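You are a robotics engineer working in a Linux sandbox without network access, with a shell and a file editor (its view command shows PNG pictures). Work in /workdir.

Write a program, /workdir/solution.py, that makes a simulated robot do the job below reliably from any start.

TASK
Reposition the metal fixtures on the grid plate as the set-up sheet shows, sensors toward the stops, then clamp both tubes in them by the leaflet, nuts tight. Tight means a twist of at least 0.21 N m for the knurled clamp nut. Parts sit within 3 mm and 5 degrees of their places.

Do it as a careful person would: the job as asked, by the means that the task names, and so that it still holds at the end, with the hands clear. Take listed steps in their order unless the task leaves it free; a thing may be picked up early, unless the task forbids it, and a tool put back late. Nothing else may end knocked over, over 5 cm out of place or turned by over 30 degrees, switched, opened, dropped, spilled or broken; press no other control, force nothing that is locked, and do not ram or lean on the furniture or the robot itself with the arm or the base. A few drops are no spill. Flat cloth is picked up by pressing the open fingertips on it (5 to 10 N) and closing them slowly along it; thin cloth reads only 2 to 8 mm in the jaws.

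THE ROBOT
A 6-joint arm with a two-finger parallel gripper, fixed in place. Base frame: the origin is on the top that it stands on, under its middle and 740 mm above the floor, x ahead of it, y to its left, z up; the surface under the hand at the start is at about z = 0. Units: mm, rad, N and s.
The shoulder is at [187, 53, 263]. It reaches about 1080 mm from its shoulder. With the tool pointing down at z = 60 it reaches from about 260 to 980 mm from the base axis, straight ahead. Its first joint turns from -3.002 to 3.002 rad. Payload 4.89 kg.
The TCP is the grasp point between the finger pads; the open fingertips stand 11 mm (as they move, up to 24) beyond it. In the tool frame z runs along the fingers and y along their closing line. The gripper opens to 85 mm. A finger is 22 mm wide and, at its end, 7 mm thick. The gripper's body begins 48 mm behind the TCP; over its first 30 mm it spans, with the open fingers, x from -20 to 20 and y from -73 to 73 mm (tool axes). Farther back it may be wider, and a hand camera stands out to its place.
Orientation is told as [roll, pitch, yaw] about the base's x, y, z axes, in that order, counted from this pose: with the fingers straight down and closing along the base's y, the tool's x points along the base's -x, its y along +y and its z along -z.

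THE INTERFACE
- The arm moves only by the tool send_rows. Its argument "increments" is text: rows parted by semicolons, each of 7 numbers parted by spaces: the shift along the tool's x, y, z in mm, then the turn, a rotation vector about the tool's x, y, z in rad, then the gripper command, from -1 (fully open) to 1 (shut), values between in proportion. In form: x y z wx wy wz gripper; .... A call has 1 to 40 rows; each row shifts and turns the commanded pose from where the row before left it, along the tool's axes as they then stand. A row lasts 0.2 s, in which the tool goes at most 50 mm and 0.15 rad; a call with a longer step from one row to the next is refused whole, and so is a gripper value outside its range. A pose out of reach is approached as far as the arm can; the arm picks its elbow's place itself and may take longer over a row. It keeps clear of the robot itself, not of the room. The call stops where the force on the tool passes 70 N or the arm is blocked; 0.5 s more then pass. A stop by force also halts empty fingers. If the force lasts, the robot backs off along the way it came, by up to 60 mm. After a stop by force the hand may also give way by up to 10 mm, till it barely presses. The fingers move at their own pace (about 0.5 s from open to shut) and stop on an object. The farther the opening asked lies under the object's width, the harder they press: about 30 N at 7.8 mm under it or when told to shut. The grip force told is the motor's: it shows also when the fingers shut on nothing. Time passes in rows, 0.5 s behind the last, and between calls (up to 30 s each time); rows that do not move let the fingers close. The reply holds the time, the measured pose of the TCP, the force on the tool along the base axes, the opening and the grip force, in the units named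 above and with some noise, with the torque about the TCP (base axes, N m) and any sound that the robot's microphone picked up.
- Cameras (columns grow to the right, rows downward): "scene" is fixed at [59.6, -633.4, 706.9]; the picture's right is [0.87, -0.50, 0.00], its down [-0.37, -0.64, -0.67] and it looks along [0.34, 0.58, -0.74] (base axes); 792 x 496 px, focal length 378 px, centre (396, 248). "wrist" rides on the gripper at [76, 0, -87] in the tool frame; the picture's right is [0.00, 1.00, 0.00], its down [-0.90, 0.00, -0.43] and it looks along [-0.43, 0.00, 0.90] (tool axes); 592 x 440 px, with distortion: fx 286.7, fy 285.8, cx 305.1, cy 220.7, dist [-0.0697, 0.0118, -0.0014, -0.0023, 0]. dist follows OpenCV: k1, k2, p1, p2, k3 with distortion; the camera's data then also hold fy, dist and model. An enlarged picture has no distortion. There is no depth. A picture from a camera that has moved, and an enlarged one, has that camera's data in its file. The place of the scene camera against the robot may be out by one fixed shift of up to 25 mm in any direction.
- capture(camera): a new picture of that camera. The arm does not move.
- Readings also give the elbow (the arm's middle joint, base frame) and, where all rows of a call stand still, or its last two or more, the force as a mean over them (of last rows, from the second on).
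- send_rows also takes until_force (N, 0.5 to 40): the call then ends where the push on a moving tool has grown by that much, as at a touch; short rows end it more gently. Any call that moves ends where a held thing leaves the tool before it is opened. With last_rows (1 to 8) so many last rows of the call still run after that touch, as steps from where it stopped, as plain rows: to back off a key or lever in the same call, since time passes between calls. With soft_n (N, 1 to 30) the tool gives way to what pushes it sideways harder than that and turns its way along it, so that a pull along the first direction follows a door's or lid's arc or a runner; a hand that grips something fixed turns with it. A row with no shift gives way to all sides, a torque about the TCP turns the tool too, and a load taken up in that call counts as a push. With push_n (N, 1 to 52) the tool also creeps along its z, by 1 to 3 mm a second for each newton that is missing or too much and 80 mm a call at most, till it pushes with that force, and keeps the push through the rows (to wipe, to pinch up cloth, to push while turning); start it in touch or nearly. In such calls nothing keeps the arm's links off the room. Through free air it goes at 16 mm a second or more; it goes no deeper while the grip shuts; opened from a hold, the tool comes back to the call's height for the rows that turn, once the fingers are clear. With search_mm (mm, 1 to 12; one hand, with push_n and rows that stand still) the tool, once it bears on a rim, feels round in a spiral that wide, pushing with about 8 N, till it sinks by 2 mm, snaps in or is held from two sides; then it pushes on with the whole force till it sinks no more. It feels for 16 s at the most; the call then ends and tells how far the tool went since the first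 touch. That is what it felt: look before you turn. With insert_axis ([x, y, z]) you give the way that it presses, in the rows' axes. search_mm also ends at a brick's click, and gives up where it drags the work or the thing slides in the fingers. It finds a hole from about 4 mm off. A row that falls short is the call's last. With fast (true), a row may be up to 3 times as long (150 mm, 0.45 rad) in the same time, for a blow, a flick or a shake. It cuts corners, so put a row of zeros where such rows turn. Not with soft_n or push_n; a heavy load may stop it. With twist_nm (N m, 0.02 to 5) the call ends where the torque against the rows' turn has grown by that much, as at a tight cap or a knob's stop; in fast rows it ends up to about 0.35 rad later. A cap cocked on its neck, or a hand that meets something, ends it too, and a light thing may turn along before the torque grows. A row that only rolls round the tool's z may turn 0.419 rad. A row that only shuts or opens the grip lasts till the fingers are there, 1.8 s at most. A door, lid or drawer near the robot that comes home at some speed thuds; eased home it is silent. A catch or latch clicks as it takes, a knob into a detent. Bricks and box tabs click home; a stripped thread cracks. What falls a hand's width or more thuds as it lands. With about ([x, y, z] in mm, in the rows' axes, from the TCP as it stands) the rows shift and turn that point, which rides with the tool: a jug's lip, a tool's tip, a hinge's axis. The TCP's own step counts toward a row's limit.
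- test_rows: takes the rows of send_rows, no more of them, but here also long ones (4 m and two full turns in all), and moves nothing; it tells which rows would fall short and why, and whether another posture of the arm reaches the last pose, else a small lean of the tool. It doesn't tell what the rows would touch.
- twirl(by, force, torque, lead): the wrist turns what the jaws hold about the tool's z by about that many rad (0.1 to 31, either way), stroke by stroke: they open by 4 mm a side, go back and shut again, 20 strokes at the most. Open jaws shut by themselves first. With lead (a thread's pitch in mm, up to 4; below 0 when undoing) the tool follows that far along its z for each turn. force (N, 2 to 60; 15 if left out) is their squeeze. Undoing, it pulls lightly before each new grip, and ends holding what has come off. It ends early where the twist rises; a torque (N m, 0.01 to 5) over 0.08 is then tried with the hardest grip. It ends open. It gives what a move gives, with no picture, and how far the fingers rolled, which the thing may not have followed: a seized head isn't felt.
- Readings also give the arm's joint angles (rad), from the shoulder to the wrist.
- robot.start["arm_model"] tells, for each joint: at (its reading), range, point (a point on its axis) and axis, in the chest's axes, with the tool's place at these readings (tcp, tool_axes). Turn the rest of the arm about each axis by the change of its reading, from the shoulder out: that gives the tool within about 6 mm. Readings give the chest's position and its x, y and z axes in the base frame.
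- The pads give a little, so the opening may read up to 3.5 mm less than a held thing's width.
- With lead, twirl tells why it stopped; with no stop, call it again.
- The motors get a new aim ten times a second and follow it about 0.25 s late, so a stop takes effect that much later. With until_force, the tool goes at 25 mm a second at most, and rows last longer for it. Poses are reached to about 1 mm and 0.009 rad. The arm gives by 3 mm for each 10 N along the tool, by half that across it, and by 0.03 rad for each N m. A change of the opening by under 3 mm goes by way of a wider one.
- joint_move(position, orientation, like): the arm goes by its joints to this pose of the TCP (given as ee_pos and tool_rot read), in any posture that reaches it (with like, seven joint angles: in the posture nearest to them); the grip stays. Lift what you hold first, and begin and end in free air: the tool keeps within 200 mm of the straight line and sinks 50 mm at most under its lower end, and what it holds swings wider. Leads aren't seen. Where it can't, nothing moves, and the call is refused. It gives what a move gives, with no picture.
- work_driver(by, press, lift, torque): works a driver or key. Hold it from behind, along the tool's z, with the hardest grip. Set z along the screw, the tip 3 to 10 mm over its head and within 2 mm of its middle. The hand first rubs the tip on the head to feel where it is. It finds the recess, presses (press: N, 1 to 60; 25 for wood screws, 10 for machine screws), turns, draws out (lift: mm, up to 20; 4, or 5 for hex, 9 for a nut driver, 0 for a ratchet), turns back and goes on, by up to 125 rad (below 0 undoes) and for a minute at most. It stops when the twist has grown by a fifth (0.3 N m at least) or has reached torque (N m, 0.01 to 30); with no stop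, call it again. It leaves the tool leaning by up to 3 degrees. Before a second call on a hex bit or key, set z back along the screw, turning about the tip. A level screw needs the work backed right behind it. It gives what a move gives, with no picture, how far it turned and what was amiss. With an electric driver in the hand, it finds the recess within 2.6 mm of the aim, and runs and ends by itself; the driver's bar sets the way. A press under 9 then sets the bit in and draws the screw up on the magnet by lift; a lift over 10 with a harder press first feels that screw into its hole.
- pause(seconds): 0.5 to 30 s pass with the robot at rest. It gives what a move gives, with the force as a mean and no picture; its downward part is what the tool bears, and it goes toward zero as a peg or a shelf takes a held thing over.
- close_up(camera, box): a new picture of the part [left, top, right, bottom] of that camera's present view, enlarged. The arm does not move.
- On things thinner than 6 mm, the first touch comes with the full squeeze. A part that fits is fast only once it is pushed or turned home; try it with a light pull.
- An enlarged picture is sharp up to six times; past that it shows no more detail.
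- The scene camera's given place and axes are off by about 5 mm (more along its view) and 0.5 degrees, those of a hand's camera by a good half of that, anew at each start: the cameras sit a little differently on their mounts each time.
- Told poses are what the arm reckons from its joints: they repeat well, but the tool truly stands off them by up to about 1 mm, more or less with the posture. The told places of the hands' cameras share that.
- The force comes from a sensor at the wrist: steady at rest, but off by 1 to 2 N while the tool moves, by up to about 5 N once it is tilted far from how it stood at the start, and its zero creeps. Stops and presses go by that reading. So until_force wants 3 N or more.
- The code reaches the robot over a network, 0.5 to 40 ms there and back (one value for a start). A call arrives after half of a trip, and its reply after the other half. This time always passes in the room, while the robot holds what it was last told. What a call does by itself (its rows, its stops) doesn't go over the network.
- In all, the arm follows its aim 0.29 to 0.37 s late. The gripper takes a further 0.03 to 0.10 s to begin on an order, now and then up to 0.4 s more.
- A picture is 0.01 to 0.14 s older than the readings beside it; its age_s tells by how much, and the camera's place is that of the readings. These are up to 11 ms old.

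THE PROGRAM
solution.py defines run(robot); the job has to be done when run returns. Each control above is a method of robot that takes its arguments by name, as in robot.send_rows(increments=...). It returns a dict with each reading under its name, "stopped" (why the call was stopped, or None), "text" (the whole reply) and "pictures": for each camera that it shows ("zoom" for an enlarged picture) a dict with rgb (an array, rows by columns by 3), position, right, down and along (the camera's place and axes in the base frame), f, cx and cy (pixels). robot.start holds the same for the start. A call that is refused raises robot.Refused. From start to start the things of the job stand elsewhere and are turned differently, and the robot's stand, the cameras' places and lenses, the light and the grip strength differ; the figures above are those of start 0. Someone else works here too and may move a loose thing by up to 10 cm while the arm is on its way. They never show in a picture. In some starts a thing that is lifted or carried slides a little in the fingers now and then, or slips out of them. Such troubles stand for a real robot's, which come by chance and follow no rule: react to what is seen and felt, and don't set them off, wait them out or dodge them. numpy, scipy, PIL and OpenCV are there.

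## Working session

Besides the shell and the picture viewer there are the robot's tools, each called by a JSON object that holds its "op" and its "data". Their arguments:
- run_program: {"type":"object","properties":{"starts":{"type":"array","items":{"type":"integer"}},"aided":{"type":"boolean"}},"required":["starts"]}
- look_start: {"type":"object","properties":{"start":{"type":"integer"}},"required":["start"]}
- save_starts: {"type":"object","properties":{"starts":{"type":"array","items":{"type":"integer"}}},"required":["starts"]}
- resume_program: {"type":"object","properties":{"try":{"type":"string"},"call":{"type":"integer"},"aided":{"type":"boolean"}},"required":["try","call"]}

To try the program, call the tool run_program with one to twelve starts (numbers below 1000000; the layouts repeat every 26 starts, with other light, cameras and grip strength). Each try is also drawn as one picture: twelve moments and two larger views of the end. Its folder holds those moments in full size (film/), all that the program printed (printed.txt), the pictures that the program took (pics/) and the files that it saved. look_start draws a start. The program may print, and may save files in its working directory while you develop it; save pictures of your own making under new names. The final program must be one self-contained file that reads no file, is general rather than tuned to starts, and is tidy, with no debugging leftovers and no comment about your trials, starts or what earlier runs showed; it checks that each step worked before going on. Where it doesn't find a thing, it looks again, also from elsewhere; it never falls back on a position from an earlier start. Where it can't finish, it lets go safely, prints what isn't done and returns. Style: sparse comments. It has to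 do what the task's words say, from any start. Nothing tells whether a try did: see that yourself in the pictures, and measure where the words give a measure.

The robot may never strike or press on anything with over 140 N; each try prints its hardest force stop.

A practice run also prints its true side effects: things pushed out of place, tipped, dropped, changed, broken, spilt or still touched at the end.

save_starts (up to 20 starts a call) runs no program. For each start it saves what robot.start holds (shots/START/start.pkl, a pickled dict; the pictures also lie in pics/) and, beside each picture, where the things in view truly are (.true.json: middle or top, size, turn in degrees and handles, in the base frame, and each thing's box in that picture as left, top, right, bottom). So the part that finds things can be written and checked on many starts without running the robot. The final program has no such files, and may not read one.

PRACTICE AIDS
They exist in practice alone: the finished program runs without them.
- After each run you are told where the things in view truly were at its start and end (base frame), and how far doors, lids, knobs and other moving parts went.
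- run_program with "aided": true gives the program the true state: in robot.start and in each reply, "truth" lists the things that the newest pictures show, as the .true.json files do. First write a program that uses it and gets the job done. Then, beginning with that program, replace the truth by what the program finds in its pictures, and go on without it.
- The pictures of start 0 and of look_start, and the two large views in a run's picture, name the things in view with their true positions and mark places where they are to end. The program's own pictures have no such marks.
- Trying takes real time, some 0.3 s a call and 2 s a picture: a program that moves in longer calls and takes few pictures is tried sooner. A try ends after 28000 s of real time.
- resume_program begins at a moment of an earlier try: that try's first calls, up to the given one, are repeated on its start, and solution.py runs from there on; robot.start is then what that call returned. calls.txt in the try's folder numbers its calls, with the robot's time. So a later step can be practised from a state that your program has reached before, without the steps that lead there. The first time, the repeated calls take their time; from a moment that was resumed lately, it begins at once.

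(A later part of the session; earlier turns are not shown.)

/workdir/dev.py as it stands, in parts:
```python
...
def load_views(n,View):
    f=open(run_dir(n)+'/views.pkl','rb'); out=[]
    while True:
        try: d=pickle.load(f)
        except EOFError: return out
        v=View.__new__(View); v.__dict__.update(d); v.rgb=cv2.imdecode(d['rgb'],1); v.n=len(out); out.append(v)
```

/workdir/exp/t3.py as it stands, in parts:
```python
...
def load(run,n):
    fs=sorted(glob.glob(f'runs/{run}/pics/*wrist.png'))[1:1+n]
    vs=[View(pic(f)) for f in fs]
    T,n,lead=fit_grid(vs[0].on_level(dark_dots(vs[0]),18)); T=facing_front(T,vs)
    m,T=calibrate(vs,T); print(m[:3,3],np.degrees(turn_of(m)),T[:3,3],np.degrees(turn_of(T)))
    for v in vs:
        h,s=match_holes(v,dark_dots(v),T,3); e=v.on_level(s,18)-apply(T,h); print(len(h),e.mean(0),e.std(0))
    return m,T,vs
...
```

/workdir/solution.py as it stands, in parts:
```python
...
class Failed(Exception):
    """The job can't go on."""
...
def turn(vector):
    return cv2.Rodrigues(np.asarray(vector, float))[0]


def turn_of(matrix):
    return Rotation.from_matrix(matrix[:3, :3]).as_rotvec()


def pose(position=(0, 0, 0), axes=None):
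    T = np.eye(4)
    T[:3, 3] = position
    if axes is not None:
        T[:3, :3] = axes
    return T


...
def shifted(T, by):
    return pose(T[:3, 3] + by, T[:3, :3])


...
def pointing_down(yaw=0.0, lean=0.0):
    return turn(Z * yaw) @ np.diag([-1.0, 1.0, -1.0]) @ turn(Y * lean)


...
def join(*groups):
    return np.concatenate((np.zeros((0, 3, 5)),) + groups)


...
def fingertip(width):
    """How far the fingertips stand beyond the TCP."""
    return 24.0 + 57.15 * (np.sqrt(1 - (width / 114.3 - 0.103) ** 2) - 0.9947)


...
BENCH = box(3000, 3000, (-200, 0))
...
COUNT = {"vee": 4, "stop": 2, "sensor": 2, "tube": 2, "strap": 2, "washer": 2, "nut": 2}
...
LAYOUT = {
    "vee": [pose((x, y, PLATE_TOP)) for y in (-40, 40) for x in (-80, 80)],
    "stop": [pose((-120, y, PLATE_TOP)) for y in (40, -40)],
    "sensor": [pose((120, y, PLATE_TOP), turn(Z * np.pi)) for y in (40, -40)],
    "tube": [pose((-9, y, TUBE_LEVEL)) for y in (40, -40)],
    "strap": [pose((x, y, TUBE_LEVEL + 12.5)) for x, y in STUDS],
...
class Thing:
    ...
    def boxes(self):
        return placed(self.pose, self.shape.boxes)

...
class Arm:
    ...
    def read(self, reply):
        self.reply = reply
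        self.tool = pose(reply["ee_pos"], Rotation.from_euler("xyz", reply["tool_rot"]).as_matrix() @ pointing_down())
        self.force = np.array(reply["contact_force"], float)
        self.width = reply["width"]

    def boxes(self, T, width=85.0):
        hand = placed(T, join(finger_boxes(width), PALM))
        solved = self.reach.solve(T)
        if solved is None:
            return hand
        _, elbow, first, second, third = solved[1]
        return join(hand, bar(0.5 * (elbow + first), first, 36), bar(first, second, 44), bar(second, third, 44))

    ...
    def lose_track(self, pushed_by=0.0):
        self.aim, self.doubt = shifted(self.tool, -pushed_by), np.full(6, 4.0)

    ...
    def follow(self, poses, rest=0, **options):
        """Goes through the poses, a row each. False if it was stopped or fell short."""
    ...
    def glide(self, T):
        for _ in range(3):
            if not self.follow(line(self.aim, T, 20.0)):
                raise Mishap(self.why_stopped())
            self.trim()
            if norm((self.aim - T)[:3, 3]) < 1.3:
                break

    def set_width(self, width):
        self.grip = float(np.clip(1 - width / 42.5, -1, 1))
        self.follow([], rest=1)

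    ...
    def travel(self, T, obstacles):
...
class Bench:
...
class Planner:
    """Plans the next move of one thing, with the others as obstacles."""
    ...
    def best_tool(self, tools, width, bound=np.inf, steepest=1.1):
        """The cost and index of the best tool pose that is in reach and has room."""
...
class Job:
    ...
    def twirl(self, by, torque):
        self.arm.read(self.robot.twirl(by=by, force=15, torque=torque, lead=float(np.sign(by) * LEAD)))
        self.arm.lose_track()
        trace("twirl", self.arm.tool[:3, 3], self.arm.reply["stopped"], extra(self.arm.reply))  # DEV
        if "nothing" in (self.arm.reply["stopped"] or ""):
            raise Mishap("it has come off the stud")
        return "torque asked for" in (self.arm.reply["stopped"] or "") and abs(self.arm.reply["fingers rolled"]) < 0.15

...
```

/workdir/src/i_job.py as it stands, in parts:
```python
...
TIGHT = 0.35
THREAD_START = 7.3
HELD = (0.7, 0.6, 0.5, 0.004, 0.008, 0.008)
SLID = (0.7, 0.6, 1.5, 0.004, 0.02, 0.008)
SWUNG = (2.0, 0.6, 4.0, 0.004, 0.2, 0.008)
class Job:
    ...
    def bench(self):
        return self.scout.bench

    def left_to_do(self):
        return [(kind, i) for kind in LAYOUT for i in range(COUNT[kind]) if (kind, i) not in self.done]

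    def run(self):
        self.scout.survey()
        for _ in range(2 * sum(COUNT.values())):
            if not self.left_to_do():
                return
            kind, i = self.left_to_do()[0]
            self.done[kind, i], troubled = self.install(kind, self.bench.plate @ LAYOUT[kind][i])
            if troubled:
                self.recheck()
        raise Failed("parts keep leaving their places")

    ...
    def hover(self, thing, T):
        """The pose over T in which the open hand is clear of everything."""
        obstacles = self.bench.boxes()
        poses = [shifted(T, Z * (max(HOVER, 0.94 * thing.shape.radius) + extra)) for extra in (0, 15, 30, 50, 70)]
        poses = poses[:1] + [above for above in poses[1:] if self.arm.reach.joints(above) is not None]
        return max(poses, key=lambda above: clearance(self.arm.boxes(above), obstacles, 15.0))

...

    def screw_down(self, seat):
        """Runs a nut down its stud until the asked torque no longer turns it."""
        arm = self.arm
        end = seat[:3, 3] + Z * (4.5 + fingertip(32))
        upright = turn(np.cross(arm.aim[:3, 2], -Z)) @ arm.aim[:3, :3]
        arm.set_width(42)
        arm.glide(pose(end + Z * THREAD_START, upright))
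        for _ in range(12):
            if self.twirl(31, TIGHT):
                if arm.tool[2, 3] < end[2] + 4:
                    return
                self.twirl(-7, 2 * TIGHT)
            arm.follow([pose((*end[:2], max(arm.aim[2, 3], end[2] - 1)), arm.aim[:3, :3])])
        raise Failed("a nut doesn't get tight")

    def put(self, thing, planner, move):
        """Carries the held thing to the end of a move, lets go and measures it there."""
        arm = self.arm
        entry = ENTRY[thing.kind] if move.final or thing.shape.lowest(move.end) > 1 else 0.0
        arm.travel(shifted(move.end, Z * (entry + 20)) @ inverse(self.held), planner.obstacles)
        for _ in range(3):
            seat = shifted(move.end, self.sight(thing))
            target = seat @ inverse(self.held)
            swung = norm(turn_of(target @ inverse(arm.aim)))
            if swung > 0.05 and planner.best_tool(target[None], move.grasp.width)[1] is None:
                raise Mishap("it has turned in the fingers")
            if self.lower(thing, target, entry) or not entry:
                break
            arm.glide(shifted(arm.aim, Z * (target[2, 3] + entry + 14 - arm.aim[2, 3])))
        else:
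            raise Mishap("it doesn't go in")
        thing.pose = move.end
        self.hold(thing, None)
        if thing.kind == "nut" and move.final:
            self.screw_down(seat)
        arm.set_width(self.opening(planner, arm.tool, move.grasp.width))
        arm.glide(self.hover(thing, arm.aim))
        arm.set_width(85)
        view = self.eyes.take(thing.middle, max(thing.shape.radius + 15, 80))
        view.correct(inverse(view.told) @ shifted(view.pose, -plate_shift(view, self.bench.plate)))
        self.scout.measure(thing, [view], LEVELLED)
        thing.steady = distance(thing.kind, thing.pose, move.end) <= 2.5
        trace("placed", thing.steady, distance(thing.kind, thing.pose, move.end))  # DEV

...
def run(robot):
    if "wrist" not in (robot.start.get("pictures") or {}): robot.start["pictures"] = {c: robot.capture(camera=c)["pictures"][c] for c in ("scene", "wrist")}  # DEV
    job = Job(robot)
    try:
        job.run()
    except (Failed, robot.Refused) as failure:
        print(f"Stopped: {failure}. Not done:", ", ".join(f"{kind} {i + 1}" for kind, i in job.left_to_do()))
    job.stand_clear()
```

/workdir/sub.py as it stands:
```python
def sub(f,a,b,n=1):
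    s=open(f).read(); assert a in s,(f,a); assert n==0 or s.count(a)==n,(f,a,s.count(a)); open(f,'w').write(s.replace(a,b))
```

```bash
cd /workdir && cat src/a_base.py src/f_eyes.py; sed -n '100,240p' src/b0_shapes.py
```

```text
"""Sets up the tube fixture: vees, stops, sensors, tubes, straps, washers, nuts.

Lengths are in mm. Poses are 4x4 matrices in the robot's base frame unless named otherwise.
The plate frame has x along the letters, y along the row numbers and z = 0 on the bench.
"""
import contextlib
import functools
import itertools

import cv2
import numpy as np
from scipy import ndimage
from scipy.optimize import least_squares
from scipy.spatial import ConvexHull, cKDTree
from scipy.spatial.transform import Rotation

PITCH = 40.0
PLATE_TOP = 18.0
PLATE_HALF = (225.0, 125.0)
HOLES = np.array([[(i - 5) * PITCH, (j - 2.5) * PITCH, PLATE_TOP] for i in range(11) for j in range(6)])
STUDS = np.array([[-PITCH, 0.0], [PITCH, 0.0]])
X, Y, Z = np.eye(3)


class Failed(Exception):
    """The job can't go on."""


class Mishap(Failed):
    """A step went wrong and may be tried again."""


class NoPath(Mishap):
    """A move was not begun."""


# ---------------------------------------------------------------- geometry

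def turn(vector):
    return cv2.Rodrigues(np.asarray(vector, float))[0]


def turn_of(matrix):
    return Rotation.from_matrix(matrix[:3, :3]).as_rotvec()


def pose(position=(0, 0, 0), axes=None):
    T = np.eye(4)
    T[:3, 3] = position
    if axes is not None:
        T[:3, :3] = axes
    return T


def inverse(T):
    return pose(-T[:3, :3].T @ T[:3, 3], T[:3, :3].T)


def apply(T, points):
    return np.asarray(points, float) @ T[:3, :3].T + T[:3, 3]


def shifted(T, by):
    return pose(T[:3, 3] + by, T[:3, :3])


def nudged(T, step):
    return pose(T[:3, 3] + step[:3], turn(step[3:]) @ T[:3, :3])


def norm(v):
    return np.linalg.norm(v, axis=-1)


def unit(v):
    v = np.asarray(v, float)
    return v / np.maximum(norm(v), 1e-9)[..., None]


def wrap(angle):
    return (angle + np.pi) % (2 * np.pi) - np.pi


def circle(radius, count):
    a = np.arange(count) * 2 * np.pi / count
    return radius * np.c_[np.cos(a), np.sin(a), np.zeros(count)]


def pointing_down(yaw=0.0, lean=0.0):
    return turn(Z * yaw) @ np.diag([-1.0, 1.0, -1.0]) @ turn(Y * lean)


# ---------------------------------------------------------------- pictures

class View:
    def __init__(self, picture, mount_error=None):
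        self.rgb = np.ascontiguousarray(picture["rgb"], dtype=np.uint8)
        self.size = np.array(self.rgb.shape[1::-1])
        u, _, vt = np.linalg.svd(np.array([picture[k] for k in ("right", "down", "along")], float).T)
        self.told = pose(picture["position"], u @ vt)
        self.f = np.array([picture["f"], picture.get("fy", picture["f"])], float)
        self.centre = np.array([picture["cx"], picture["cy"]], float) - 0.5
        self.dist = np.array(picture.get("dist", np.zeros(5)), float)
        self.correct(mount_error)

    def correct(self, mount_error):
        self.pose = self.told if mount_error is None else self.told @ mount_error
        self.eye = self.pose[:3, 3]

    def project(self, points, camera=None):
        camera = self.pose if camera is None else camera
        q = (np.asarray(points, float) - camera[:3, 3]) @ camera[:3, :3]
        depth = np.maximum(q[..., 2], 1.0)
        x, y = q[..., 0] / depth, q[..., 1] / depth
        if self.dist.any():
            k1, k2, p1, p2, k3 = self.dist
            x, y = np.clip(x, -3, 3), np.clip(y, -3, 3)
            r2 = x * x + y * y
            k = 1 + r2 * (k1 + r2 * (k2 + r2 * k3))
            x, y = (x * k + 2 * p1 * x * y + p2 * (r2 + 2 * x * x),
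                    y * k + p1 * (r2 + 2 * y * y) + 2 * p2 * x * y)
        return np.stack([x, y], -1) * self.f + self.centre

    def rays(self, pixels):
        K = np.array([[self.f[0], 0, self.centre[0]], [0, self.f[1], self.centre[1]], [0, 0, 1]])
        xy = cv2.undistortPoints(np.asarray(pixels, float).reshape(-1, 1, 2), K, self.dist)[:, 0]
        return unit(np.c_[xy, np.ones(len(xy))] @ self.pose[:3, :3].T)

    def on_level(self, pixels, z):
        if not len(pixels):
            return np.zeros((0, 3))
        rays = self.rays(pixels)
        return self.eye + rays * ((z - self.eye[2]) / np.minimum(rays[:, 2], -1e-3))[:, None]

    def inside(self, pixels, margin=2):
        return np.all((pixels >= margin) & (pixels <= self.size - 1 - margin), axis=-1)

    def scale(self, point):
        """Pixels per mm at a point."""
        return self.f[0] / max((point - self.eye) @ self.pose[:3, 2], 20.0)


def sample(image, pixels):
    pixels = np.asarray(pixels, np.float32)
    flat = pixels.reshape(-1, 2)
    padded = np.resize(flat, (len(flat) // 512 + 1, 512, 2))
    values = cv2.remap(image, padded, None, cv2.INTER_LINEAR, borderMode=cv2.BORDER_REPLICATE)
    return values.reshape((-1,) + image.shape[2:])[:len(flat)].reshape(pixels.shape[:-1] + image.shape[2:])


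# ---------------------------------------------------------------- the hand camera

FREE_SIGHT = unit([0.0, -0.31, 1.0])
UNSEEN = box(3000, 3000, (0, 262))
UNSEEN_PARTS = box(3000, 3000, (0, 100))


class Eyes:
    def __init__(self, robot, arm):
        self.robot, self.arm = robot, arm
        self.lens = View(robot.start["pictures"]["wrist"])
        self.mount = inverse(arm.tool) @ self.lens.told
        self.mount_error = pose()
        self.grey = None

    def camera(self, tool):
        return tool @ self.mount @ self.mount_error

    def take(self, target=None, radius=None):
        """The whole picture, or an enlarged one of a ball about the target."""
        if radius is None:
            reply, name = self.robot.capture(camera="wrist"), "wrist"
        else:
            ball = target + radius * np.vstack([np.eye(3), -np.eye(3)]) @ self.camera(self.arm.tool)[:3, :3].T
            pixels = self.lens.project(ball, self.camera(self.arm.tool))
            half = self.lens.size / 2 * np.clip((np.ptp(pixels, axis=0) / self.lens.size).max(), 1 / 6, 0.98)
            middle = np.clip((pixels.min(0) + pixels.max(0)) / 2, half, self.lens.size - half)
            window = [round(float(v), 1) for v in (*(middle - half), *(middle + half))]
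            reply, name = self.robot.close_up(camera="wrist", box=window), "zoom"
        # The camera's told place has an offset of its own, so it is reckoned from the tool's.
        view = View(dict(reply["pictures"][name], position=apply(self.arm.tool, self.mount[:3, 3])), self.mount_error)
        view.truth = reply.get("truth")  # DEV
        view.grey = self.grey
        view.tool = self.arm.tool  # DEV
        view.hand = placed(self.arm.tool, join(finger_boxes(self.arm.width - 4), PALM[1:2]))
        keep(view)  # DEV
        return view

    def stations(self, target, distance, toward, obstacles, roll=None, apart=(), screens=None):
        """Tool poses that show the target beside the fingers, the best first."""
        reach = self.arm.reach
        now = reach.solve(self.arm.tool)[0]
        sight = self.mount[:3, :3] @ FREE_SIGHT
        directions = [unit(toward), Z] + [unit(Z + side) for t in (0.25, 0.55, 0.95) for side in circle(t, 12)]
        found = []
        for direction in directions:
            eye = target + direction * distance
            cost = 4 * norm(direction - unit(toward))
            cost += sum(12 * max(0.0, 0.6 - norm(direction - unit(other - target))) for other in apart)
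            if screens is not None:
                cost += 10 * hidden(screens[0], eye, screens[1]).mean()
            for yaw in np.arange(12) * np.pi / 6:
                axes = pointing_down(yaw)
                pivot = np.cross(axes @ sight, -direction)
                axes = turn(unit(pivot) * np.arcsin(norm(pivot))) @ axes
                T = pose(eye - axes @ self.mount[:3, 3], axes)
                q = reach.joints(T)
                if q is not None:
                    twist = 0.35 * abs(q[5] - now[5]) if roll is None else 2 * abs(q[5] - roll)
                    found.append((cost + twist + 1.5 * norm(axes[:, 2] + Z), T))
        found.sort(key=lambda item: item[0])
        return (T for _, T in found if self.arm.gap(T, obstacles) > 18)


        self.solids, self.boxes, self.rounding = solids, boxes, rounding
        self.symmetry = [pose()] + [pose(axes=turn(axis * np.pi)) for axis in symmetry]
        hulls = [ConvexHull(s) for s in list(solids) + list(trim)]
        self.planes = [np.unique(h.equations.round(5), axis=0) for h in hulls]
        self.corners = np.vstack([h.points for h in hulls])
        body = np.vstack(solids)
        self.middle = (body.min(0) + body.max(0)) / 2
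        self.radius = norm(self.corners - self.middle).max()
        self.rests = [self.resting(pose(axes=turn(np.radians(r)))) for r in rests]
        rows = []
        for k, hull in enumerate(hulls):
            for face, neighbours in enumerate(hull.neighbors):
                for other in neighbours[neighbours > face]:
                    n1, n2 = hull.equations[[face, other], :3]
                    if n1 @ n2 > 0.9999:
                        continue
                    a, b = hull.points[np.intersect1d(hull.simplices[face], hull.simplices[other])]
                    count = max(1, round(norm(b - a) / spacing))
                    weight = min(norm(b - a), 30 + 0.2 * norm(b - a)) / count
                    rows += [np.r_[a + (b - a) * (i + 0.5) / count, unit(b - a), n1, n2, weight, k]
                             for i in range(count)]
        rows = np.array(rows)
        for k, planes in enumerate(self.planes):
            rows = rows[(rows[:, 13] == k) | ((rows[:, :3] @ planes[:, :3].T + planes[:, 3]).max(1) > 0.05)]
        for radius, z, side in rims:
            rows = np.vstack([rows] + [np.r_[p + Z * z, unit(np.cross(Z, p)), Z * side, Z * side, radius * 0.4, -1]
                                       for p in circle(radius, 16)])
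        self.points, self.along, self.normal1, self.normal2 = np.split(rows[:, :12], 4, axis=1)
        self.weight, self.owner = rows[:, 12], rows[:, 13].astype(int)
        self.sharp = ((self.normal1 * self.normal2).sum(1) < 0.8) | (self.owner < 0)

    def lowest(self, T):
        return apply(T, self.corners)[:, 2].min()

    def resting(self, T, level=0.0):
        return shifted(T, Z * (level - self.lowest(T)))

    def visible(self, T, eye):
        """Indices of the edge points that an eye sees, and which of them lie on an outline."""
        way = apply(inverse(T), eye) - self.points
        front1, front2 = (way * self.normal1).sum(1) > 0, (way * self.normal2).sum(1) > 0
        outline = front1 ^ front2
        index = np.flatnonzero(outline | (front1 & front2 & self.sharp))
        for k, planes in enumerate(self.planes if len(self.planes) > 1 else ()):
            rate = way[index] @ planes[:, :3].T + 1e-9
            cross = -(self.points[index] @ planes[:, :3].T + planes[:, 3] + 0.1) / rate
            enter, leave = np.where(rate < 0, cross, 0).max(1), np.where(rate > 0, cross, 1).min(1)
            index = index[(enter >= leave) | (self.owner[index] == k)]
        return index, outline[index]


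PIN = 13.0
TUBE_LEVEL = PLATE_TOP + 37.7
STUD_TOP = 109.0
ALONG_X = pose(axes=turn(Y * np.pi / 2))
CARD_LEAN = pose(axes=turn(X * np.radians(-30)))


def make_shapes():
    pins = [lathe((2.3, -PIN), (3.8, 1.5 - PIN), (3.8, 0)) + Y * y for y in (-20, 20)]
    pin_boxes = join(box(3.5, (-23.5, -16.5), (-PIN, 0)), box(3.5, (16.5, 23.5), (-PIN, 0)))
    stop, post = ([(10, 26, (0, 12)), (10, half, (12, 62))] for half in (17, 14))
    barrel = pose((0, 0, 37.7)) @ ALONG_X
    probe = [apply(barrel, lathe((6, 10), (6, 26))), apply(barrel, lathe((6, -16), (6, -10)))]
    cradle = [block((x - 23, x + 23), (y - 6, y + 6), (4, 28)) for x in (-25.5, 25.5) for y in (-60, 60)]
    return {
        "vee": Shape([block(10, 26, (0, 21))] + [prism(10, [(s, 21), (16 * s, 36), (26 * s, 36), (26 * s, 21)])
                                                 for s in (-1, 1)],
                     join(box(10, 26, (0, 21)), box(10, (-26, -14), (21, 36)), box(10, (14, 26), (21, 36)),
                          pin_boxes),
                     [(0, 0, 0), (0, 90, 0), (90, 0, 0), (180, 0, 0)], pins, rounding=0.3, symmetry=[Z]),
        "stop": Shape([block(*b) for b in stop], join(*[box(*b) for b in stop], pin_boxes),
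                      [(0, 0, 0), (0, 90, 0), (100.2, 0, 0), (180, 0, 0)], pins, rounding=1.2, symmetry=[Z]),
        "sensor": Shape([block(*b) for b in post],
                        join(*[box(*b) for b in post], box((-16, 26), 6, (31.7, 43.7)), box((10, 14), 10, (29, 46.4)),
                             pin_boxes),
                        [(0, 0, 0), (0, 63.6, 0), (0, -79.3, 0), (103.5, 0, 0), (-103.5, 0, 0), (180, 0, 0)],
                        pins + probe, rounding=0.6),
        "tube": Shape([apply(ALONG_X, lathe((12.5, -100), (12.5, 100)))], placed(ALONG_X, octagon(12.5, 100)),
                      [(0, 0, 0)], spacing=5.0, symmetry=[Z]),
        "strap": Shape([block(11, 62, (0, 12))] + [prism(11, [(54 * s, 0), (56 * s, -8), (62 * s, -8), (62 * s, 0)])
                                                   for s in (-1, 1)],
                       join(box(11, 62, (0, 12)), box(11, (-62, -54), (-8, 0)), box(11, (54, 62), (-8, 0))),
                       [(0, 0, 0), (0, 90, 0), (0, 180, 0), (90, 0, 0)], rims=[(4.8, 12, 1), (4.8, 0, -1)],
                       rounding=0.3, symmetry=[Z]),
        "washer": Shape([lathe((12, -4), (12, 4))], octagon(12, 4), [(0, 0, 0), (90, 0, 0)],
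                        rims=[(5.0, 4, 1), (5.0, -4, -1)], rounding=1.0, symmetry=[X]),
        "nut": Shape([lathe((16, 7), (16, 20)), lathe((10, 0), (10, 7))], join(octagon(16, (7, 20)), box(9, 9, (0, 7))),
                     [(0, 0, 0), (180, 0, 0), (90, 0, 0)], rims=[(4.5, 20, 1), (4.5, 0, -1)], rounding=0.4),
        "rack": Shape([block(53, 85, (0, 4))], join(box(53, 85, (0, 4)), box(49, (-67, -53), (4, 30)),
                                                   box(49, (53, 67), (4, 30)), box(3, 80, (4, 14))),
                      [(0, 0, 0)], cradle, spacing=5.0, symmetry=[Z]),
        "card": Shape([apply(CARD_LEAN, block(214, (0, 0.5), (0, 303)))],
                      join(placed(CARD_LEAN, box(214, (0, 5), (0, 303))), box(200, (100, 180), (0, 170))),
                      [(0, 0, 0)], spacing=12.0),
    }


SHAPES = make_shapes()
COUNT = {"vee": 4, "stop": 2, "sensor": 2, "tube": 2, "strap": 2, "washer": 2, "nut": 2}
FIXTURES = ("vee", "stop", "sensor")
THREADED = ("strap", "washer", "nut")
ROUND = {"tube": X, "washer": Z, "nut": Z}
WORK_AREA = box((-560, 600), (-400, 300), 500)
BACK_FRAME = box(3000, (372, 600), (0, 2000))
PLATE_BOX = box(*PLATE_HALF, (0, PLATE_TOP))
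TAB_BOXES = join(*[box((225 * s, 250 * s), (y - 14, y + 14), (0, 17)) for s in (-1, 1) for y in (-80, 80)])
STUD_BOXES = join(*[box((x - r, x + r), r, (PLATE_TOP, top)) for x, _ in STUDS
                    for r, top in ((4, STUD_TOP), (8, PLATE_TOP + 7))])

# The places on the set-up sheet, in the leaflet's order, and how far each part slides down to its seat.
LAYOUT = {
    "vee": [pose((x, y, PLATE_TOP)) for y in (-40, 40) for x in (-80, 80)],
    "stop": [pose((-120, y, PLATE_TOP)) for y in (40, -40)],
    "sensor": [pose((120, y, PLATE_TOP), turn(Z * np.pi)) for y in (40, -40)],
    "tube": [pose((-9, y, TUBE_LEVEL)) for y in (40, -40)],
    "strap": [pose((x, y, TUBE_LEVEL + 12.5)) for x, y in STUDS],
    "washer": [pose((x, y, TUBE_LEVEL + 28.5)) for x, y in STUDS],
    "nut": [pose((x, y, TUBE_LEVEL + 32.5)) for x, y in STUDS],
}
ENTRY = {"vee": PIN, "stop": PIN, "sensor": PIN, "tube": 37.0, "strap": 41.0, "washer": 29.0, "nut": 21.0}


class Thing:
    def __init__(self, kind, T):
        self.kind, self.shape, self.pose = kind, SHAPES[kind], T
        self.steady = self.installed = False

    @property
    def middle(self):
        return apply(self.pose, self.shape.middle)

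    @property
    def boxes(self):
        return placed(self.pose, self.shape.boxes)

    @property
    def body(self):
        return self.boxes[:-2] if self.kind in FIXTURES else self.boxes
```

{"op": "resume_program", "data": {"try": "023_start1", "call": 226, "aided": true}}

```text
start 1: the program ran to its end; ended at 1256 s after 258 calls; force stops 0; side effects: none; picture: runs/024_start1/film.png
truly, at the start (base frame, mm): vee fixture middle [385.0, 4.0, 30.0], turned -135.0 degrees; vee fixture middle [640.0, -251.0, 30.0], turned -135.0 degrees; vee fixture middle [442.0, 60.0, 30.0], turned -135.0 degrees; vee fixture middle [696.0, -194.0, 30.0], turned -135.0 degrees; end stop middle [541.0, 111.0, 10.0], turned 45.0 degrees; end stop middle [708.0, -54.0, 10.0], turned 43.0 degrees; sensor post middle [394.0, -232.0, 38.0], turned 147.0 degrees; sensor post middle [589.0, -420.0, 38.0], turned 128.0 degrees; cut tube middle [277.0, 168.0, 31.0], turned 45.0 degrees; cut tube middle [317.0, 136.0, 31.0], turned 45.0 degrees; clamp strap middle [820.0, -304.0, 10.0], turned -99.0 degrees; thick washer middle [539.0, -373.0, 4.0], turned 114.0 degrees; clamp strap middle [485.0, -478.0, 10.0], turned 169.0 degrees; thick washer middle [729.0, -265.0, 4.0], turned 101.0 degrees; knurled clamp nut middle [678.0, -451.0, 10.0], turned 71.0 degrees; knurled clamp nut middle [732.0, -397.0, 10.0], turned 24.0 degrees
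truly, at the end (base frame, mm): vee fixture middle [442.0, -81.0, 30.0], turned 135.0 degrees; vee fixture middle [555.0, -194.0, 30.0], turned -45.0 degrees; vee fixture middle [499.0, -24.0, 30.0], turned -45.0 degrees; vee fixture middle [612.0, -138.0, 30.0], turned -45.0 degrees; end stop middle [470.0, 4.0, 43.0], turned 135.0 degrees; end stop middle [414.0, -53.0, 43.0], turned -45.0 degrees; sensor post middle [580.0, -219.0, 43.0], turned -45.0 degrees; sensor post middle [636.0, -163.0, 43.0], turned -45.0 degrees; cut tube middle [493.0, -132.0, 55.0], turned -45.0 degrees; cut tube middle [549.0, -75.0, 55.0], turned -45.0 degrees; clamp strap middle [498.0, -82.0, 70.0], turned -45.0 degrees; thick washer middle [555.0, -138.0, 84.0], turned 132.0 degrees; clamp strap middle [554.0, -138.0, 70.0], turned -45.0 degrees; thick washer middle [498.0, -81.0, 84.0], turned 114.0 degrees; knurled clamp nut middle [555.0, -138.0, 98.0], turned -12.0 degrees; knurled clamp nut middle [499.0, -81.0, 98.0], turned -64.0 degrees
sensor: it slipped out
```

```bash
cd /workdir; grep -l -i "crack" runs/0*/log.txt | head; tail -2 runs/023_start22/calls.txt; grep twirl runs/023_start22/log.txt | tail -4 | cut -c1-330; cat >> solution.py <<'E'


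def run(robot):
    arm = Arm(robot)
    for y in (-410.0, -490.0):
        T = pose((295.0, y, 88.2 + 4.5 + fingertip(32)), pointing_down(-np.pi / 2))
        arm.travel(shifted(T, Z * 80), join(BENCH))
        arm.set_width(44)
        arm.glide(T)
        for torque in (0.21, 0.28):
            r = robot.twirl(by=3, force=15, torque=torque, lead=2.0)
            print(y, torque, r["stopped"], r["fingers rolled"], r["ee_pos"])
        arm.read(r); arm.lose_track(); arm.set_width(50)
        arm.glide(shifted(arm.aim, Z * 80))
E
```

```text
329 914.1 s send_rows
330 914.1 s capture
  564 twirl [ 295.7 -490.2  121.6] None ['t: 789.9', 'mean force: [-0.32, -0.04, -0.59]', 'wrist_torque: [-0.04, -0.09, -0.01]', 'finger_force: 0.1', 'fingers rolled: 18.326', 'strokes: 7']
  596 twirl [ 295.6 -490.2  118.1] None ['t: 855.5', 'mean force: [-0.85, 0.02, -0.39]', 'wrist_torque: [0.02, -0.11, 0.0]', 'finger_force: 0.1', 'fingers rolled: 15.708', 'strokes: 6']
  621 twirl [ 295.1 -490.4  117.1] the twist at the wrist rose to the torque asked for ['t: 892.3', 'mean force: [0.03, -0.57, -0.33]', 'wrist_torque: [0.11, -0.03, 0.0]', 'finger_force: 0.0', 'fingers rolled: 4.852', 'strokes: 4']
  632 twirl [ 295.  -490.5  117.2] the twist at the wrist rose to the torque asked for ['t: 905.5', 'mean force: [0.33, -0.13, -0.69]', 'wrist_torque: [0.03, 0.03, 0.0]', 'finger_force: 0.0', 'fingers rolled: 0.0', 'strokes: 2']
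```

{"op": "resume_program", "data": {"try": "023_start22", "call": 329, "aided": true}}

```text
start 22: the program crashed; ended at 914 s after 0 calls; force stops 0; side effects: none; picture: runs/025_start22/film.png
truly, at the start (base frame, mm): vee fixture middle [275.0, -270.0, 30.0], turned -180.0 degrees; vee fixture middle [275.0, -630.0, 30.0], turned -180.0 degrees; vee fixture middle [355.0, -270.0, 30.0], turned -180.0 degrees; vee fixture middle [355.0, -630.0, 30.0], turned -180.0 degrees; end stop middle [395.0, -270.0, 43.0], turned -180.0 degrees; end stop middle [395.0, -630.0, 43.0], turned -180.0 degrees; sensor post middle [242.0, -192.0, 38.0], turned -99.0 degrees; sensor post middle [56.0, -396.0, 38.0], turned 113.0 degrees; cut tube middle [315.0, -77.0, 31.0], turned 0.0 degrees; cut tube middle [321.0, -128.0, 31.0], turned 0.0 degrees; clamp strap middle [262.0, -885.0, 10.0], turned -20.0 degrees; thick washer middle [296.0, -736.0, 4.0], turned 60.0 degrees; clamp strap middle [355.0, -841.0, 10.0], turned 163.0 degrees; thick washer middle [154.0, -750.0, 4.0], turned -143.0 degrees; knurled clamp nut middle [108.0, -565.0, 10.0], turned 178.0 degrees; knurled clamp nut middle [58.0, -770.0, 10.0], turned -56.0 degrees
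truly, at the end (base frame, mm): vee fixture middle [255.0, -370.0, 30.0], turned -90.0 degrees; vee fixture middle [255.0, -530.0, 30.0], turned -90.0 degrees; vee fixture middle [335.0, -370.0, 30.0], turned 90.0 degrees; vee fixture middle [335.0, -530.0, 30.0], turned 90.0 degrees; end stop middle [335.0, -330.0, 43.0], turned -90.0 degrees; end stop middle [255.0, -330.0, 43.0], turned -90.0 degrees; sensor post middle [255.0, -565.0, 43.0], turned -90.0 degrees; sensor post middle [335.0, -565.0, 43.0], turned -90.0 degrees; cut tube middle [255.0, -441.0, 55.0], turned -90.0 degrees; cut tube middle [335.0, -441.0, 55.0], turned -90.0 degrees; clamp strap middle [295.0, -490.0, 70.0], turned 90.0 degrees; clamp strap middle [295.0, -410.0, 70.0], turned -90.0 degrees; knurled clamp nut middle [295.0, -410.0, 98.0], turned 133.0 degrees; knurled clamp nut middle [295.0, -490.0, 98.0], turned -134.0 degrees; leaflet middle [554.0, -675.0, 133.0], turned -86.0 degrees
Traceback (most recent call last):
  File "solution.py", line 1905, in run
    arm.travel(shifted(T, Z * 80), join(BENCH))
    ~~~~~~~~~~^^^^^^^^^^^^^^^^^^^^^^^^^^^^^^^^^
  File "solution.py", line 746, in travel
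    if inject(self, path): raise Mishap("dropped on purpose")  # DEV
       ~~~~~~^^^^^^^^^^^^
  File "solution.py", line 170, in inject
    if INJECT["rng"] is None: INJECT["rng"] = np.random.default_rng(int(arm.robot.start["pictures"]["wrist"]["rgb"].sum()))  # DEV
                                                                        ~~~~~~~~~~~~~~~~~~~~~~~~~~~^^^^^^^^^
KeyError: 'wrist'
```

```bash
cd /workdir && tail -n 14 solution.py > tmp/probe.py && ./build final && cat tmp/probe.py >> solution.py && tail -15 solution.py | head -5
```

```text
1849 solution.py
    job.stand_clear()


def run(robot):
    arm = Arm(robot)
```

{"op": "resume_program", "data": {"try": "023_start22", "call": 329, "aided": true}}

```text
start 22: the program ran to its end; ended at 978 s after 14 calls; force stops 0; side effects: none; picture: runs/026_start22/film.png
truly, at the start (base frame, mm): vee fixture middle [275.0, -270.0, 30.0], turned -180.0 degrees; vee fixture middle [275.0, -630.0, 30.0], turned -180.0 degrees; vee fixture middle [355.0, -270.0, 30.0], turned -180.0 degrees; vee fixture middle [355.0, -630.0, 30.0], turned -180.0 degrees; end stop middle [395.0, -270.0, 43.0], turned -180.0 degrees; end stop middle [395.0, -630.0, 43.0], turned -180.0 degrees; sensor post middle [242.0, -192.0, 38.0], turned -99.0 degrees; sensor post middle [56.0, -396.0, 38.0], turned 113.0 degrees; cut tube middle [315.0, -77.0, 31.0], turned 0.0 degrees; cut tube middle [321.0, -128.0, 31.0], turned 0.0 degrees; clamp strap middle [262.0, -885.0, 10.0], turned -20.0 degrees; thick washer middle [296.0, -736.0, 4.0], turned 60.0 degrees; clamp strap middle [355.0, -841.0, 10.0], turned 163.0 degrees; thick washer middle [154.0, -750.0, 4.0], turned -143.0 degrees; knurled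 clamp nut middle [108.0, -565.0, 10.0], turned 178.0 degrees; knurled clamp nut middle [58.0, -770.0, 10.0], turned -56.0 degrees
truly, at the end (base frame, mm): vee fixture middle [255.0, -370.0, 30.0], turned -90.0 degrees; vee fixture middle [255.0, -530.0, 30.0], turned -90.0 degrees; vee fixture middle [335.0, -370.0, 30.0], turned 90.0 degrees; vee fixture middle [335.0, -530.0, 30.0], turned 90.0 degrees; end stop middle [335.0, -330.0, 43.0], turned -90.0 degrees; end stop middle [255.0, -330.0, 43.0], turned -90.0 degrees; sensor post middle [255.0, -565.0, 43.0], turned -90.0 degrees; sensor post middle [335.0, -565.0, 43.0], turned -90.0 degrees; cut tube middle [255.0, -441.0, 55.0], turned -90.0 degrees; cut tube middle [335.0, -441.0, 55.0], turned -90.0 degrees; clamp strap middle [295.0, -490.0, 70.0], turned 90.0 degrees; clamp strap middle [295.0, -410.0, 70.0], turned -90.0 degrees; knurled clamp nut middle [295.0, -410.0, 98.0], turned 113.0 degrees; knurled clamp nut middle [295.0, -490.0, 98.0], turned -130.0 degrees; leaflet middle [554.0, -675.0, 133.0], turned -86.0 degrees; set-up sheet middle [554.0, -218.0, 133.0], turned -92.0 degrees
-410.0 0.21 the twist at the wrist rose to the torque asked for 0.087 [295.1, -410.1, 115.2]
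-410.0 0.28 the twist at the wrist rose to the torque asked for 0.0 [295.1, -410.2, 115.3]
-490.0 0.21 the twist at the wrist rose to the torque asked for 0.0 [295.2, -490.8, 115.8]
-490.0 0.28 the twist at the wrist rose to the torque asked for 0.0 [295.2, -490.8, 115.7]
```

```bash
cd /workdir; ./py - <<'E'
import json
print([t for t in json.load(open('shots/22/pics/000_scene.true.json'))['things'] if 'nut' in t['name']][:1])
E
cat > tmp/probe.py <<'E'


def run(robot):
    arm = Arm(robot)
    def yaw(y):
        return [[v for k, v in t.items() if "turn" in k or "yaw" in k] for t in robot.capture(camera="wrist")["truth"] if "nut" in t["name"] and abs(t["centre"][1] - y) < 9]
    for y in (-410.0, -490.0):
        T = pose((295.0, y, 88.2 + 4.5 + fingertip(32)), pointing_down(-np.pi / 2))
        arm.travel(shifted(T, Z * 80), join(BENCH))
        arm.set_width(44)
        arm.glide(T)
        zero = arm.reply["wrist_torque"][2]
        print("open", zero, yaw(y))
        arm.set_width(0)
        out = [("shut", arm.reply["wrist_torque"][2], yaw(y))]
        for i in range(22):
            arm.follow([arm.aim @ pose(axes=turn(Z * 0.025))], rest=2)
            out.append((round(np.degrees(0.025 * (i + 1))), arm.reply["wrist_torque"][2], yaw(y)))
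            if abs(arm.reply["wrist_torque"][2]) > 0.6: break
        print(str(out).replace("[", "").replace("]", ""))
        arm.set_width(50)
        print("let go", yaw(y))
        arm.glide(shifted(arm.aim, Z * 80))
E
./build final && cat tmp/probe.py >> solution.py; grep twirl runs/023_start22/log.txt | cut -c1-100,180-330
```

```text
[{'name': 'knurled clamp nut', 'centre': [108.0, -565.0, 10.0], 'size': [32.0, 30.0, 20.0], 'yaw': 178.0, 'tilt': 0, 'foot_top_z': [0.0, 20.0], 'box': [316, 293, 335, 311]}]
1849 solution.py
  440 twirl [ 295.1 -409.9  119.8] None ['t: 575.7', 'mean force: [-1.15, 0.0, -0.46]', 'wrist_torques: 7']
  476 twirl [ 295.5 -410.2  115.2] None ['t: 641.5', 'mean force: [0.08, -0.14, -0.83]', 'wrist_torqs: 6']
  512 twirl [ 295.2 -410.1  114.3] the twist at the wrist rose to the torque asked for ['t: 686.7', force: 0.0', 'fingers rolled: 3.944', 'strokes: 5']
  525 twirl [ 295.1 -410.3  115.2] the twist at the wrist rose to the torque asked for ['t: 700.4', er_force: 0.1', 'fingers rolled: 0.0', 'strokes: 2']
  564 twirl [ 295.7 -490.2  121.6] None ['t: 789.9', 'mean force: [-0.32, -0.04, -0.59]', 'wrist_torrokes: 7']
  596 twirl [ 295.6 -490.2  118.1] None ['t: 855.5', 'mean force: [-0.85, 0.02, -0.39]', 'wrist_torqs: 6']
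  621 twirl [ 295.1 -490.4  117.1] the twist at the wrist rose to the torque asked for ['t: 892.3', _force: 0.0', 'fingers rolled: 4.852', 'strokes: 4']
  632 twirl [ 295.  -490.5  117.2] the twist at the wrist rose to the torque asked for ['t: 905.5', force: 0.0', 'fingers rolled: 0.0', 'strokes: 2']
```

{"op": "resume_program", "data": {"try": "023_start22", "call": 329, "aided": true}}

```text
start 22: the program ran to its end; ended at 983 s after 96 calls; force stops 0; side effects: none; picture: runs/027_start22/film.png
truly, at the start (base frame, mm): vee fixture middle [275.0, -270.0, 30.0], turned -180.0 degrees; vee fixture middle [275.0, -630.0, 30.0], turned -180.0 degrees; vee fixture middle [355.0, -270.0, 30.0], turned -180.0 degrees; vee fixture middle [355.0, -630.0, 30.0], turned -180.0 degrees; end stop middle [395.0, -270.0, 43.0], turned -180.0 degrees; end stop middle [395.0, -630.0, 43.0], turned -180.0 degrees; sensor post middle [242.0, -192.0, 38.0], turned -99.0 degrees; sensor post middle [56.0, -396.0, 38.0], turned 113.0 degrees; cut tube middle [315.0, -77.0, 31.0], turned 0.0 degrees; cut tube middle [321.0, -128.0, 31.0], turned 0.0 degrees; clamp strap middle [262.0, -885.0, 10.0], turned -20.0 degrees; thick washer middle [296.0, -736.0, 4.0], turned 60.0 degrees; clamp strap middle [355.0, -841.0, 10.0], turned 163.0 degrees; thick washer middle [154.0, -750.0, 4.0], turned -143.0 degrees; knurled clamp nut middle [108.0, -565.0, 10.0], turned 178.0 degrees; knurled clamp nut middle [58.0, -770.0, 10.0], turned -56.0 degrees
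truly, at the end (base frame, mm): vee fixture middle [255.0, -370.0, 30.0], turned -90.0 degrees; vee fixture middle [255.0, -530.0, 29.0], turned -90.0 degrees; vee fixture middle [335.0, -370.0, 30.0], turned 90.0 degrees; vee fixture middle [335.0, -530.0, 29.0], turned 90.0 degrees; end stop middle [335.0, -330.0, 43.0], turned -90.0 degrees; end stop middle [255.0, -330.0, 43.0], turned -90.0 degrees; sensor post middle [255.0, -565.0, 43.0], turned -90.0 degrees; sensor post middle [335.0, -565.0, 43.0], turned -90.0 degrees; cut tube middle [255.0, -440.0, 55.0], turned -90.0 degrees; cut tube middle [335.0, -441.0, 55.0], turned -90.0 degrees; clamp strap middle [295.0, -490.0, 70.0], turned 90.0 degrees; clamp strap middle [295.0, -410.0, 70.0], turned -90.0 degrees; knurled clamp nut middle [295.0, -410.0, 98.0], turned 103.0 degrees; knurled clamp nut middle [295.0, -490.0, 98.0], turned -146.0 degrees; leaflet middle [554.0, -675.0, 133.0], turned -86.0 degrees; set-up sheet middle [554.0, -218.0, 133.0], turned -92.0 degrees
open 0.01 [[133.0]]
('shut', 0.0, 133.0), (1, 0.26, 132.0), (3, 0.26, 130.0), (4, 0.09, 129.0), (6, 0.26, 127.0), (7, 0.23, 126.0), (9, 0.14, 125.0), (10, 0.26, 123.0), (11, 0.22, 122.0), (13, 0.29, 120.0), (14, 0.23, 119.0), (16, 0.21, 118.0), (17, 0.33, 116.0), (19, 0.37, 115.0), (20, 0.35, 113.0), (21, 0.31, 112.0), (23, 0.33, 111.0), (24, 0.32, 109.0), (26, 0.41, 108.0), (27, 0.45, 107.0), (29, 0.41, 105.0), (30, 0.34, 104.0), (32, 0.34, 103.0)
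let go [[103.0]]
open 0.01 [[-134.0]]
('shut', 0.0, -134.0), (1, 0.18, -134.0), (3, 0.05, -134.0), (4, -0.1, -134.0), (6, 0.23, -134.0), (7, 0.22, -134.0), (9, 0.38, -134.0), (10, 0.42, -135.0), (11, 0.32, -136.0), (13, 0.54, -137.0), (14, 0.54, -138.0), (16, 0.39, -139.0), (17, 0.5, -140.0), (19, 0.39, -142.0), (20, 0.52, -143.0), (21, 0.56, -144.0), (23, 0.51, -145.0), (24, 0.65, -146.0)
let go [[-146.0]]
```

```bash
cd /workdir; ./py - <<'E'
from exp.notes import *
import re
vs=load_views('23_22',View)
for v in vs[-6:]: print(v.n,[(t['centre'][1],t['yaw']) for t in v.truth if 'nut' in t['name']])
g=[]
for f in sorted(glob.glob('runs/0[12]*/log.txt')):
    t=open(f).read(); m=[float(x) for x in re.findall(r"finger_force: ([\d.]+)'\]\n.*gripped",t)]
    if m and 'twirl' in t: g.append((round(float(np.median(m))),f[5:-8],t.count(' twirl ')))
print(sorted(g)[:8],sorted(g)[-2:])
E
grep -n "def screw_down" -B10 -A16 src/i_job.py | head -5
```

```text
64 [(-410.0, -148.0), (-770.0, -56.0)]
65 [(-410.0, 133.0), (-770.0, -56.0)]
66 [(-410.0, 133.0), (-770.0, -56.0)]
67 [(-410.0, 133.0), (-489.0, -26.0)]
68 [(-410.0, 133.0), (-490.0, -134.0)]
69 [(-410.0, 133.0), (-490.0, -134.0)]
[(21, '015_start2', 10), (21, '021_start2', 9), (23, '012_start3', 15), (23, '015_start3', 9), (23, '021_start3', 8), (24, '015_start14', 9), (25, '017_start12', 8), (25, '018_start44', 8)] [(45, '018_start50', 8), (45, '022_start4', 8)]
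247-        return left() < 5
248-
249-    def twirl(self, by, torque):
250-        self.arm.read(self.robot.twirl(by=by, force=15, torque=torque, lead=float(np.sign(by) * LEAD)))
251-        self.arm.lose_track()
```

```bash
cd /workdir && cat > tmp/e4.py <<'E'
from sub import sub
sub('src/i_job.py','''THREAD_START = 7.3
''','''THREAD_START = 7.3
ON_NUT = 4.5 + fingertip(32)
''')
sub('src/i_job.py','''            if not self.left_to_do():
                return
''','''            if not self.left_to_do():
                return self.tighten_again()
''')
sub('src/i_job.py','''    def screw_down(self, seat):
        """Runs a nut down its stud until the asked torque no longer turns it."""
        arm = self.arm
        end = seat[:3, 3] + Z * (4.5 + fingertip(32))
        upright = turn(np.cross(arm.aim[:3, 2], -Z)) @ arm.aim[:3, :3]
        arm.set_width(42)
        arm.glide(pose(end + Z * THREAD_START, upright))
''','''    def screw_down(self, seat, height):
        """Runs a nut down its stud from a height over its seat, until the asked torque no longer turns it."""
        arm = self.arm
        end = seat[:3, 3] + Z * ON_NUT
        upright = turn(np.cross(arm.aim[:3, 2], -Z)) @ arm.aim[:3, :3]
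        arm.set_width(42)
        arm.glide(pose(end + Z * height, upright))
''')
sub('src/i_job.py','''        raise Failed("a nut doesn't get tight")
''','''        raise Failed("a nut doesn't get tight")

    def tighten_again(self):
        """Goes over the nuts once more, since tightening one takes load off the other."""
        arm = self.arm
        for nut in (self.done["nut", i] for i in range(COUNT["nut"])):
            tools = np.array([pose(nut.pose[:3, 3] + Z * ON_NUT, pointing_down(k * np.pi / 6)) for k in range(12)])
            best = Planner(arm, self.bench, nut).best_tool(tools, 32)[1] or 0
            arm.travel(self.hover(nut, tools[best]), self.bench.boxes())
            self.screw_down(nut.pose, 0.0)
            arm.set_width(50)
            arm.glide(self.hover(nut, arm.aim))
''')
sub('src/i_job.py','self.screw_down(seat)','self.screw_down(seat, THREAD_START)')
sub('src/i_job.py','''        print(f"Stopped: {failure}. Not done:", ", ".join(f"{kind} {i + 1}" for kind, i in job.left_to_do()))''','''        steps = [f"{kind} {i + 1}" for kind, i in job.left_to_do()] + ["the last tightening"]
        print(f"Stopped: {failure}. Not done: {', '.join(steps)}.")''')
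E
./py tmp/e4.py
cat > tmp/probe.py <<'E'


def run(robot):
    robot.start["pictures"] = {c: robot.capture(camera=c)["pictures"][c] for c in ("scene", "wrist")}
    job = Job(robot); arm = job.arm
    nuts = [t for t in robot.capture(camera="wrist")["truth"] if "nut" in t["name"]]
    a, b = sorted((np.array(t["centre"]) for t in nuts), key=lambda c: -c[1])
    plate = pose((a + b) / 2 * (1, 1, 0), turn(Z * np.arctan2(b[1] - a[1], b[0] - a[0])))
    job.scout.bench = Bench(plate)
    for kind in LAYOUT:
        for i, T in enumerate(LAYOUT[kind]):
            job.done[kind, i] = Thing(kind, plate @ T); job.bench.things.append(job.done[kind, i])
    def yaw(y):
        return [int(t["yaw"]) for t in robot.capture(camera="wrist")["truth"] if "nut" in t["name"] and abs(t["centre"][1] - y) < 9]
    print("before", yaw(a[1]), yaw(b[1]))
    job.tighten_again()
    for c in (a, b):
        T = pose((c[0], c[1], 88.2 + ON_NUT), pointing_down(turn_of(plate)[2]))
        arm.travel(shifted(T, Z * 80), join(BENCH))
        arm.set_width(44)
        arm.glide(T)
        arm.set_width(0)
        out = [("shut", yaw(c[1]))]
        for i in range(14 if c is a else 26):
            arm.follow([arm.aim @ pose(axes=turn(Z * (0.025 if i < 14 else 0.08)))], rest=2)
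            out.append((arm.reply["wrist_torque"][2], yaw(c[1])))
        print(str(out).replace("[", "").replace("]", "").replace(",", ""))
        arm.set_width(50)
        arm.glide(shifted(arm.aim, Z * 80))
E
./build final && cat tmp/probe.py >> solution.py; tail -2 runs/021_start2/calls.txt
```

```text
1862 solution.py
626 1407.0 s send_rows
627 1407.1 s capture
```

{"op": "resume_program", "data": {"try": "021_start2", "call": 626, "aided": true}}

```text
start 2: the program ran to its end; ended at 1514 s after 111 calls; force stops 0; side effects: none; picture: runs/028_start2/film.png
truly, at the start (base frame, mm): vee fixture middle [385.0, -67.0, 30.0], turned -135.0 degrees; vee fixture middle [640.0, -322.0, 30.0], turned -135.0 degrees; vee fixture middle [442.0, -11.0, 30.0], turned -135.0 degrees; vee fixture middle [697.0, -265.0, 30.0], turned -135.0 degrees; end stop middle [551.0, 30.0, 10.0], turned -135.0 degrees; end stop middle [725.0, -237.0, 43.0], turned -135.0 degrees; sensor post middle [393.0, -299.0, 38.0], turned -148.0 degrees; sensor post middle [660.0, -658.0, 38.0], turned -176.0 degrees; cut tube middle [277.0, 98.0, 31.0], turned 45.0 degrees; cut tube middle [387.0, 31.0, 19.0], turned 46.0 degrees; clamp strap middle [773.0, -314.0, 10.0], turned 137.0 degrees; thick washer middle [702.0, -534.0, 4.0], turned -129.0 degrees; clamp strap middle [827.0, -398.0, 10.0], turned 56.0 degrees; thick washer middle [570.0, -546.0, 4.0], turned 133.0 degrees; knurled clamp nut middle [607.0, -476.0, 10.0], turned -52.0 degrees; knurled clamp nut middle [755.0, -449.0, 10.0], turned 16.0 degrees
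truly, at the end (base frame, mm): vee fixture middle [442.0, -152.0, 30.0], turned -45.0 degrees; vee fixture middle [555.0, -265.0, 30.0], turned -45.0 degrees; vee fixture middle [499.0, -95.0, 30.0], turned -45.0 degrees; vee fixture middle [612.0, -209.0, 30.0], turned 135.0 degrees; end stop middle [470.0, -67.0, 43.0], turned -45.0 degrees; end stop middle [414.0, -124.0, 43.0], turned 135.0 degrees; sensor post middle [636.0, -233.0, 43.0], turned -45.0 degrees; sensor post middle [580.0, -290.0, 43.0], turned -45.0 degrees; cut tube middle [492.0, -203.0, 55.0], turned -45.0 degrees; cut tube middle [550.0, -146.0, 55.0], turned -45.0 degrees; clamp strap middle [498.0, -152.0, 70.0], turned 134.0 degrees; thick washer middle [556.0, -208.0, 84.0], turned -114.0 degrees; clamp strap middle [556.0, -209.0, 70.0], turned 135.0 degrees; thick washer middle [499.0, -152.0, 84.0], turned 160.0 degrees; knurled clamp nut middle [499.0, -152.0, 98.0], turned -171.0 degrees; knurled clamp nut middle [555.0, -209.0, 98.0], turned -84.0 degrees
before [-136] [-64]
('shut' -153) (0.21 -154) (0.24 -155) (0.19 -157) (0.21 -158) (0.21 -159) (0.22 -161) (0.22 -162) (0.2 -163) (0.21 -165) (0.32 -166) (0.32 -167) (0.28 -169) (0.33 -170) (0.33 -171)
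('shut' -68) (0.23 -69) (0.23 -69) (0.3 -69) (0.25 -69) (0.24 -69) (0.26 -70) (0.16 -70) (0.16 -70) (0.14 -70) (0.04 -70) (0.16 -70) (-0.01 -70) (0.16 -70) (0.1 -70) (0.3 -70) (0.51 -73) (0.35 -77) (0.37 -81) (0.36 -83) (0.27 -83) (0.3 -84) (0.28 -84) (0.15 -84) (0.13 -84) (0.0 -84) (0.31 -84)
```

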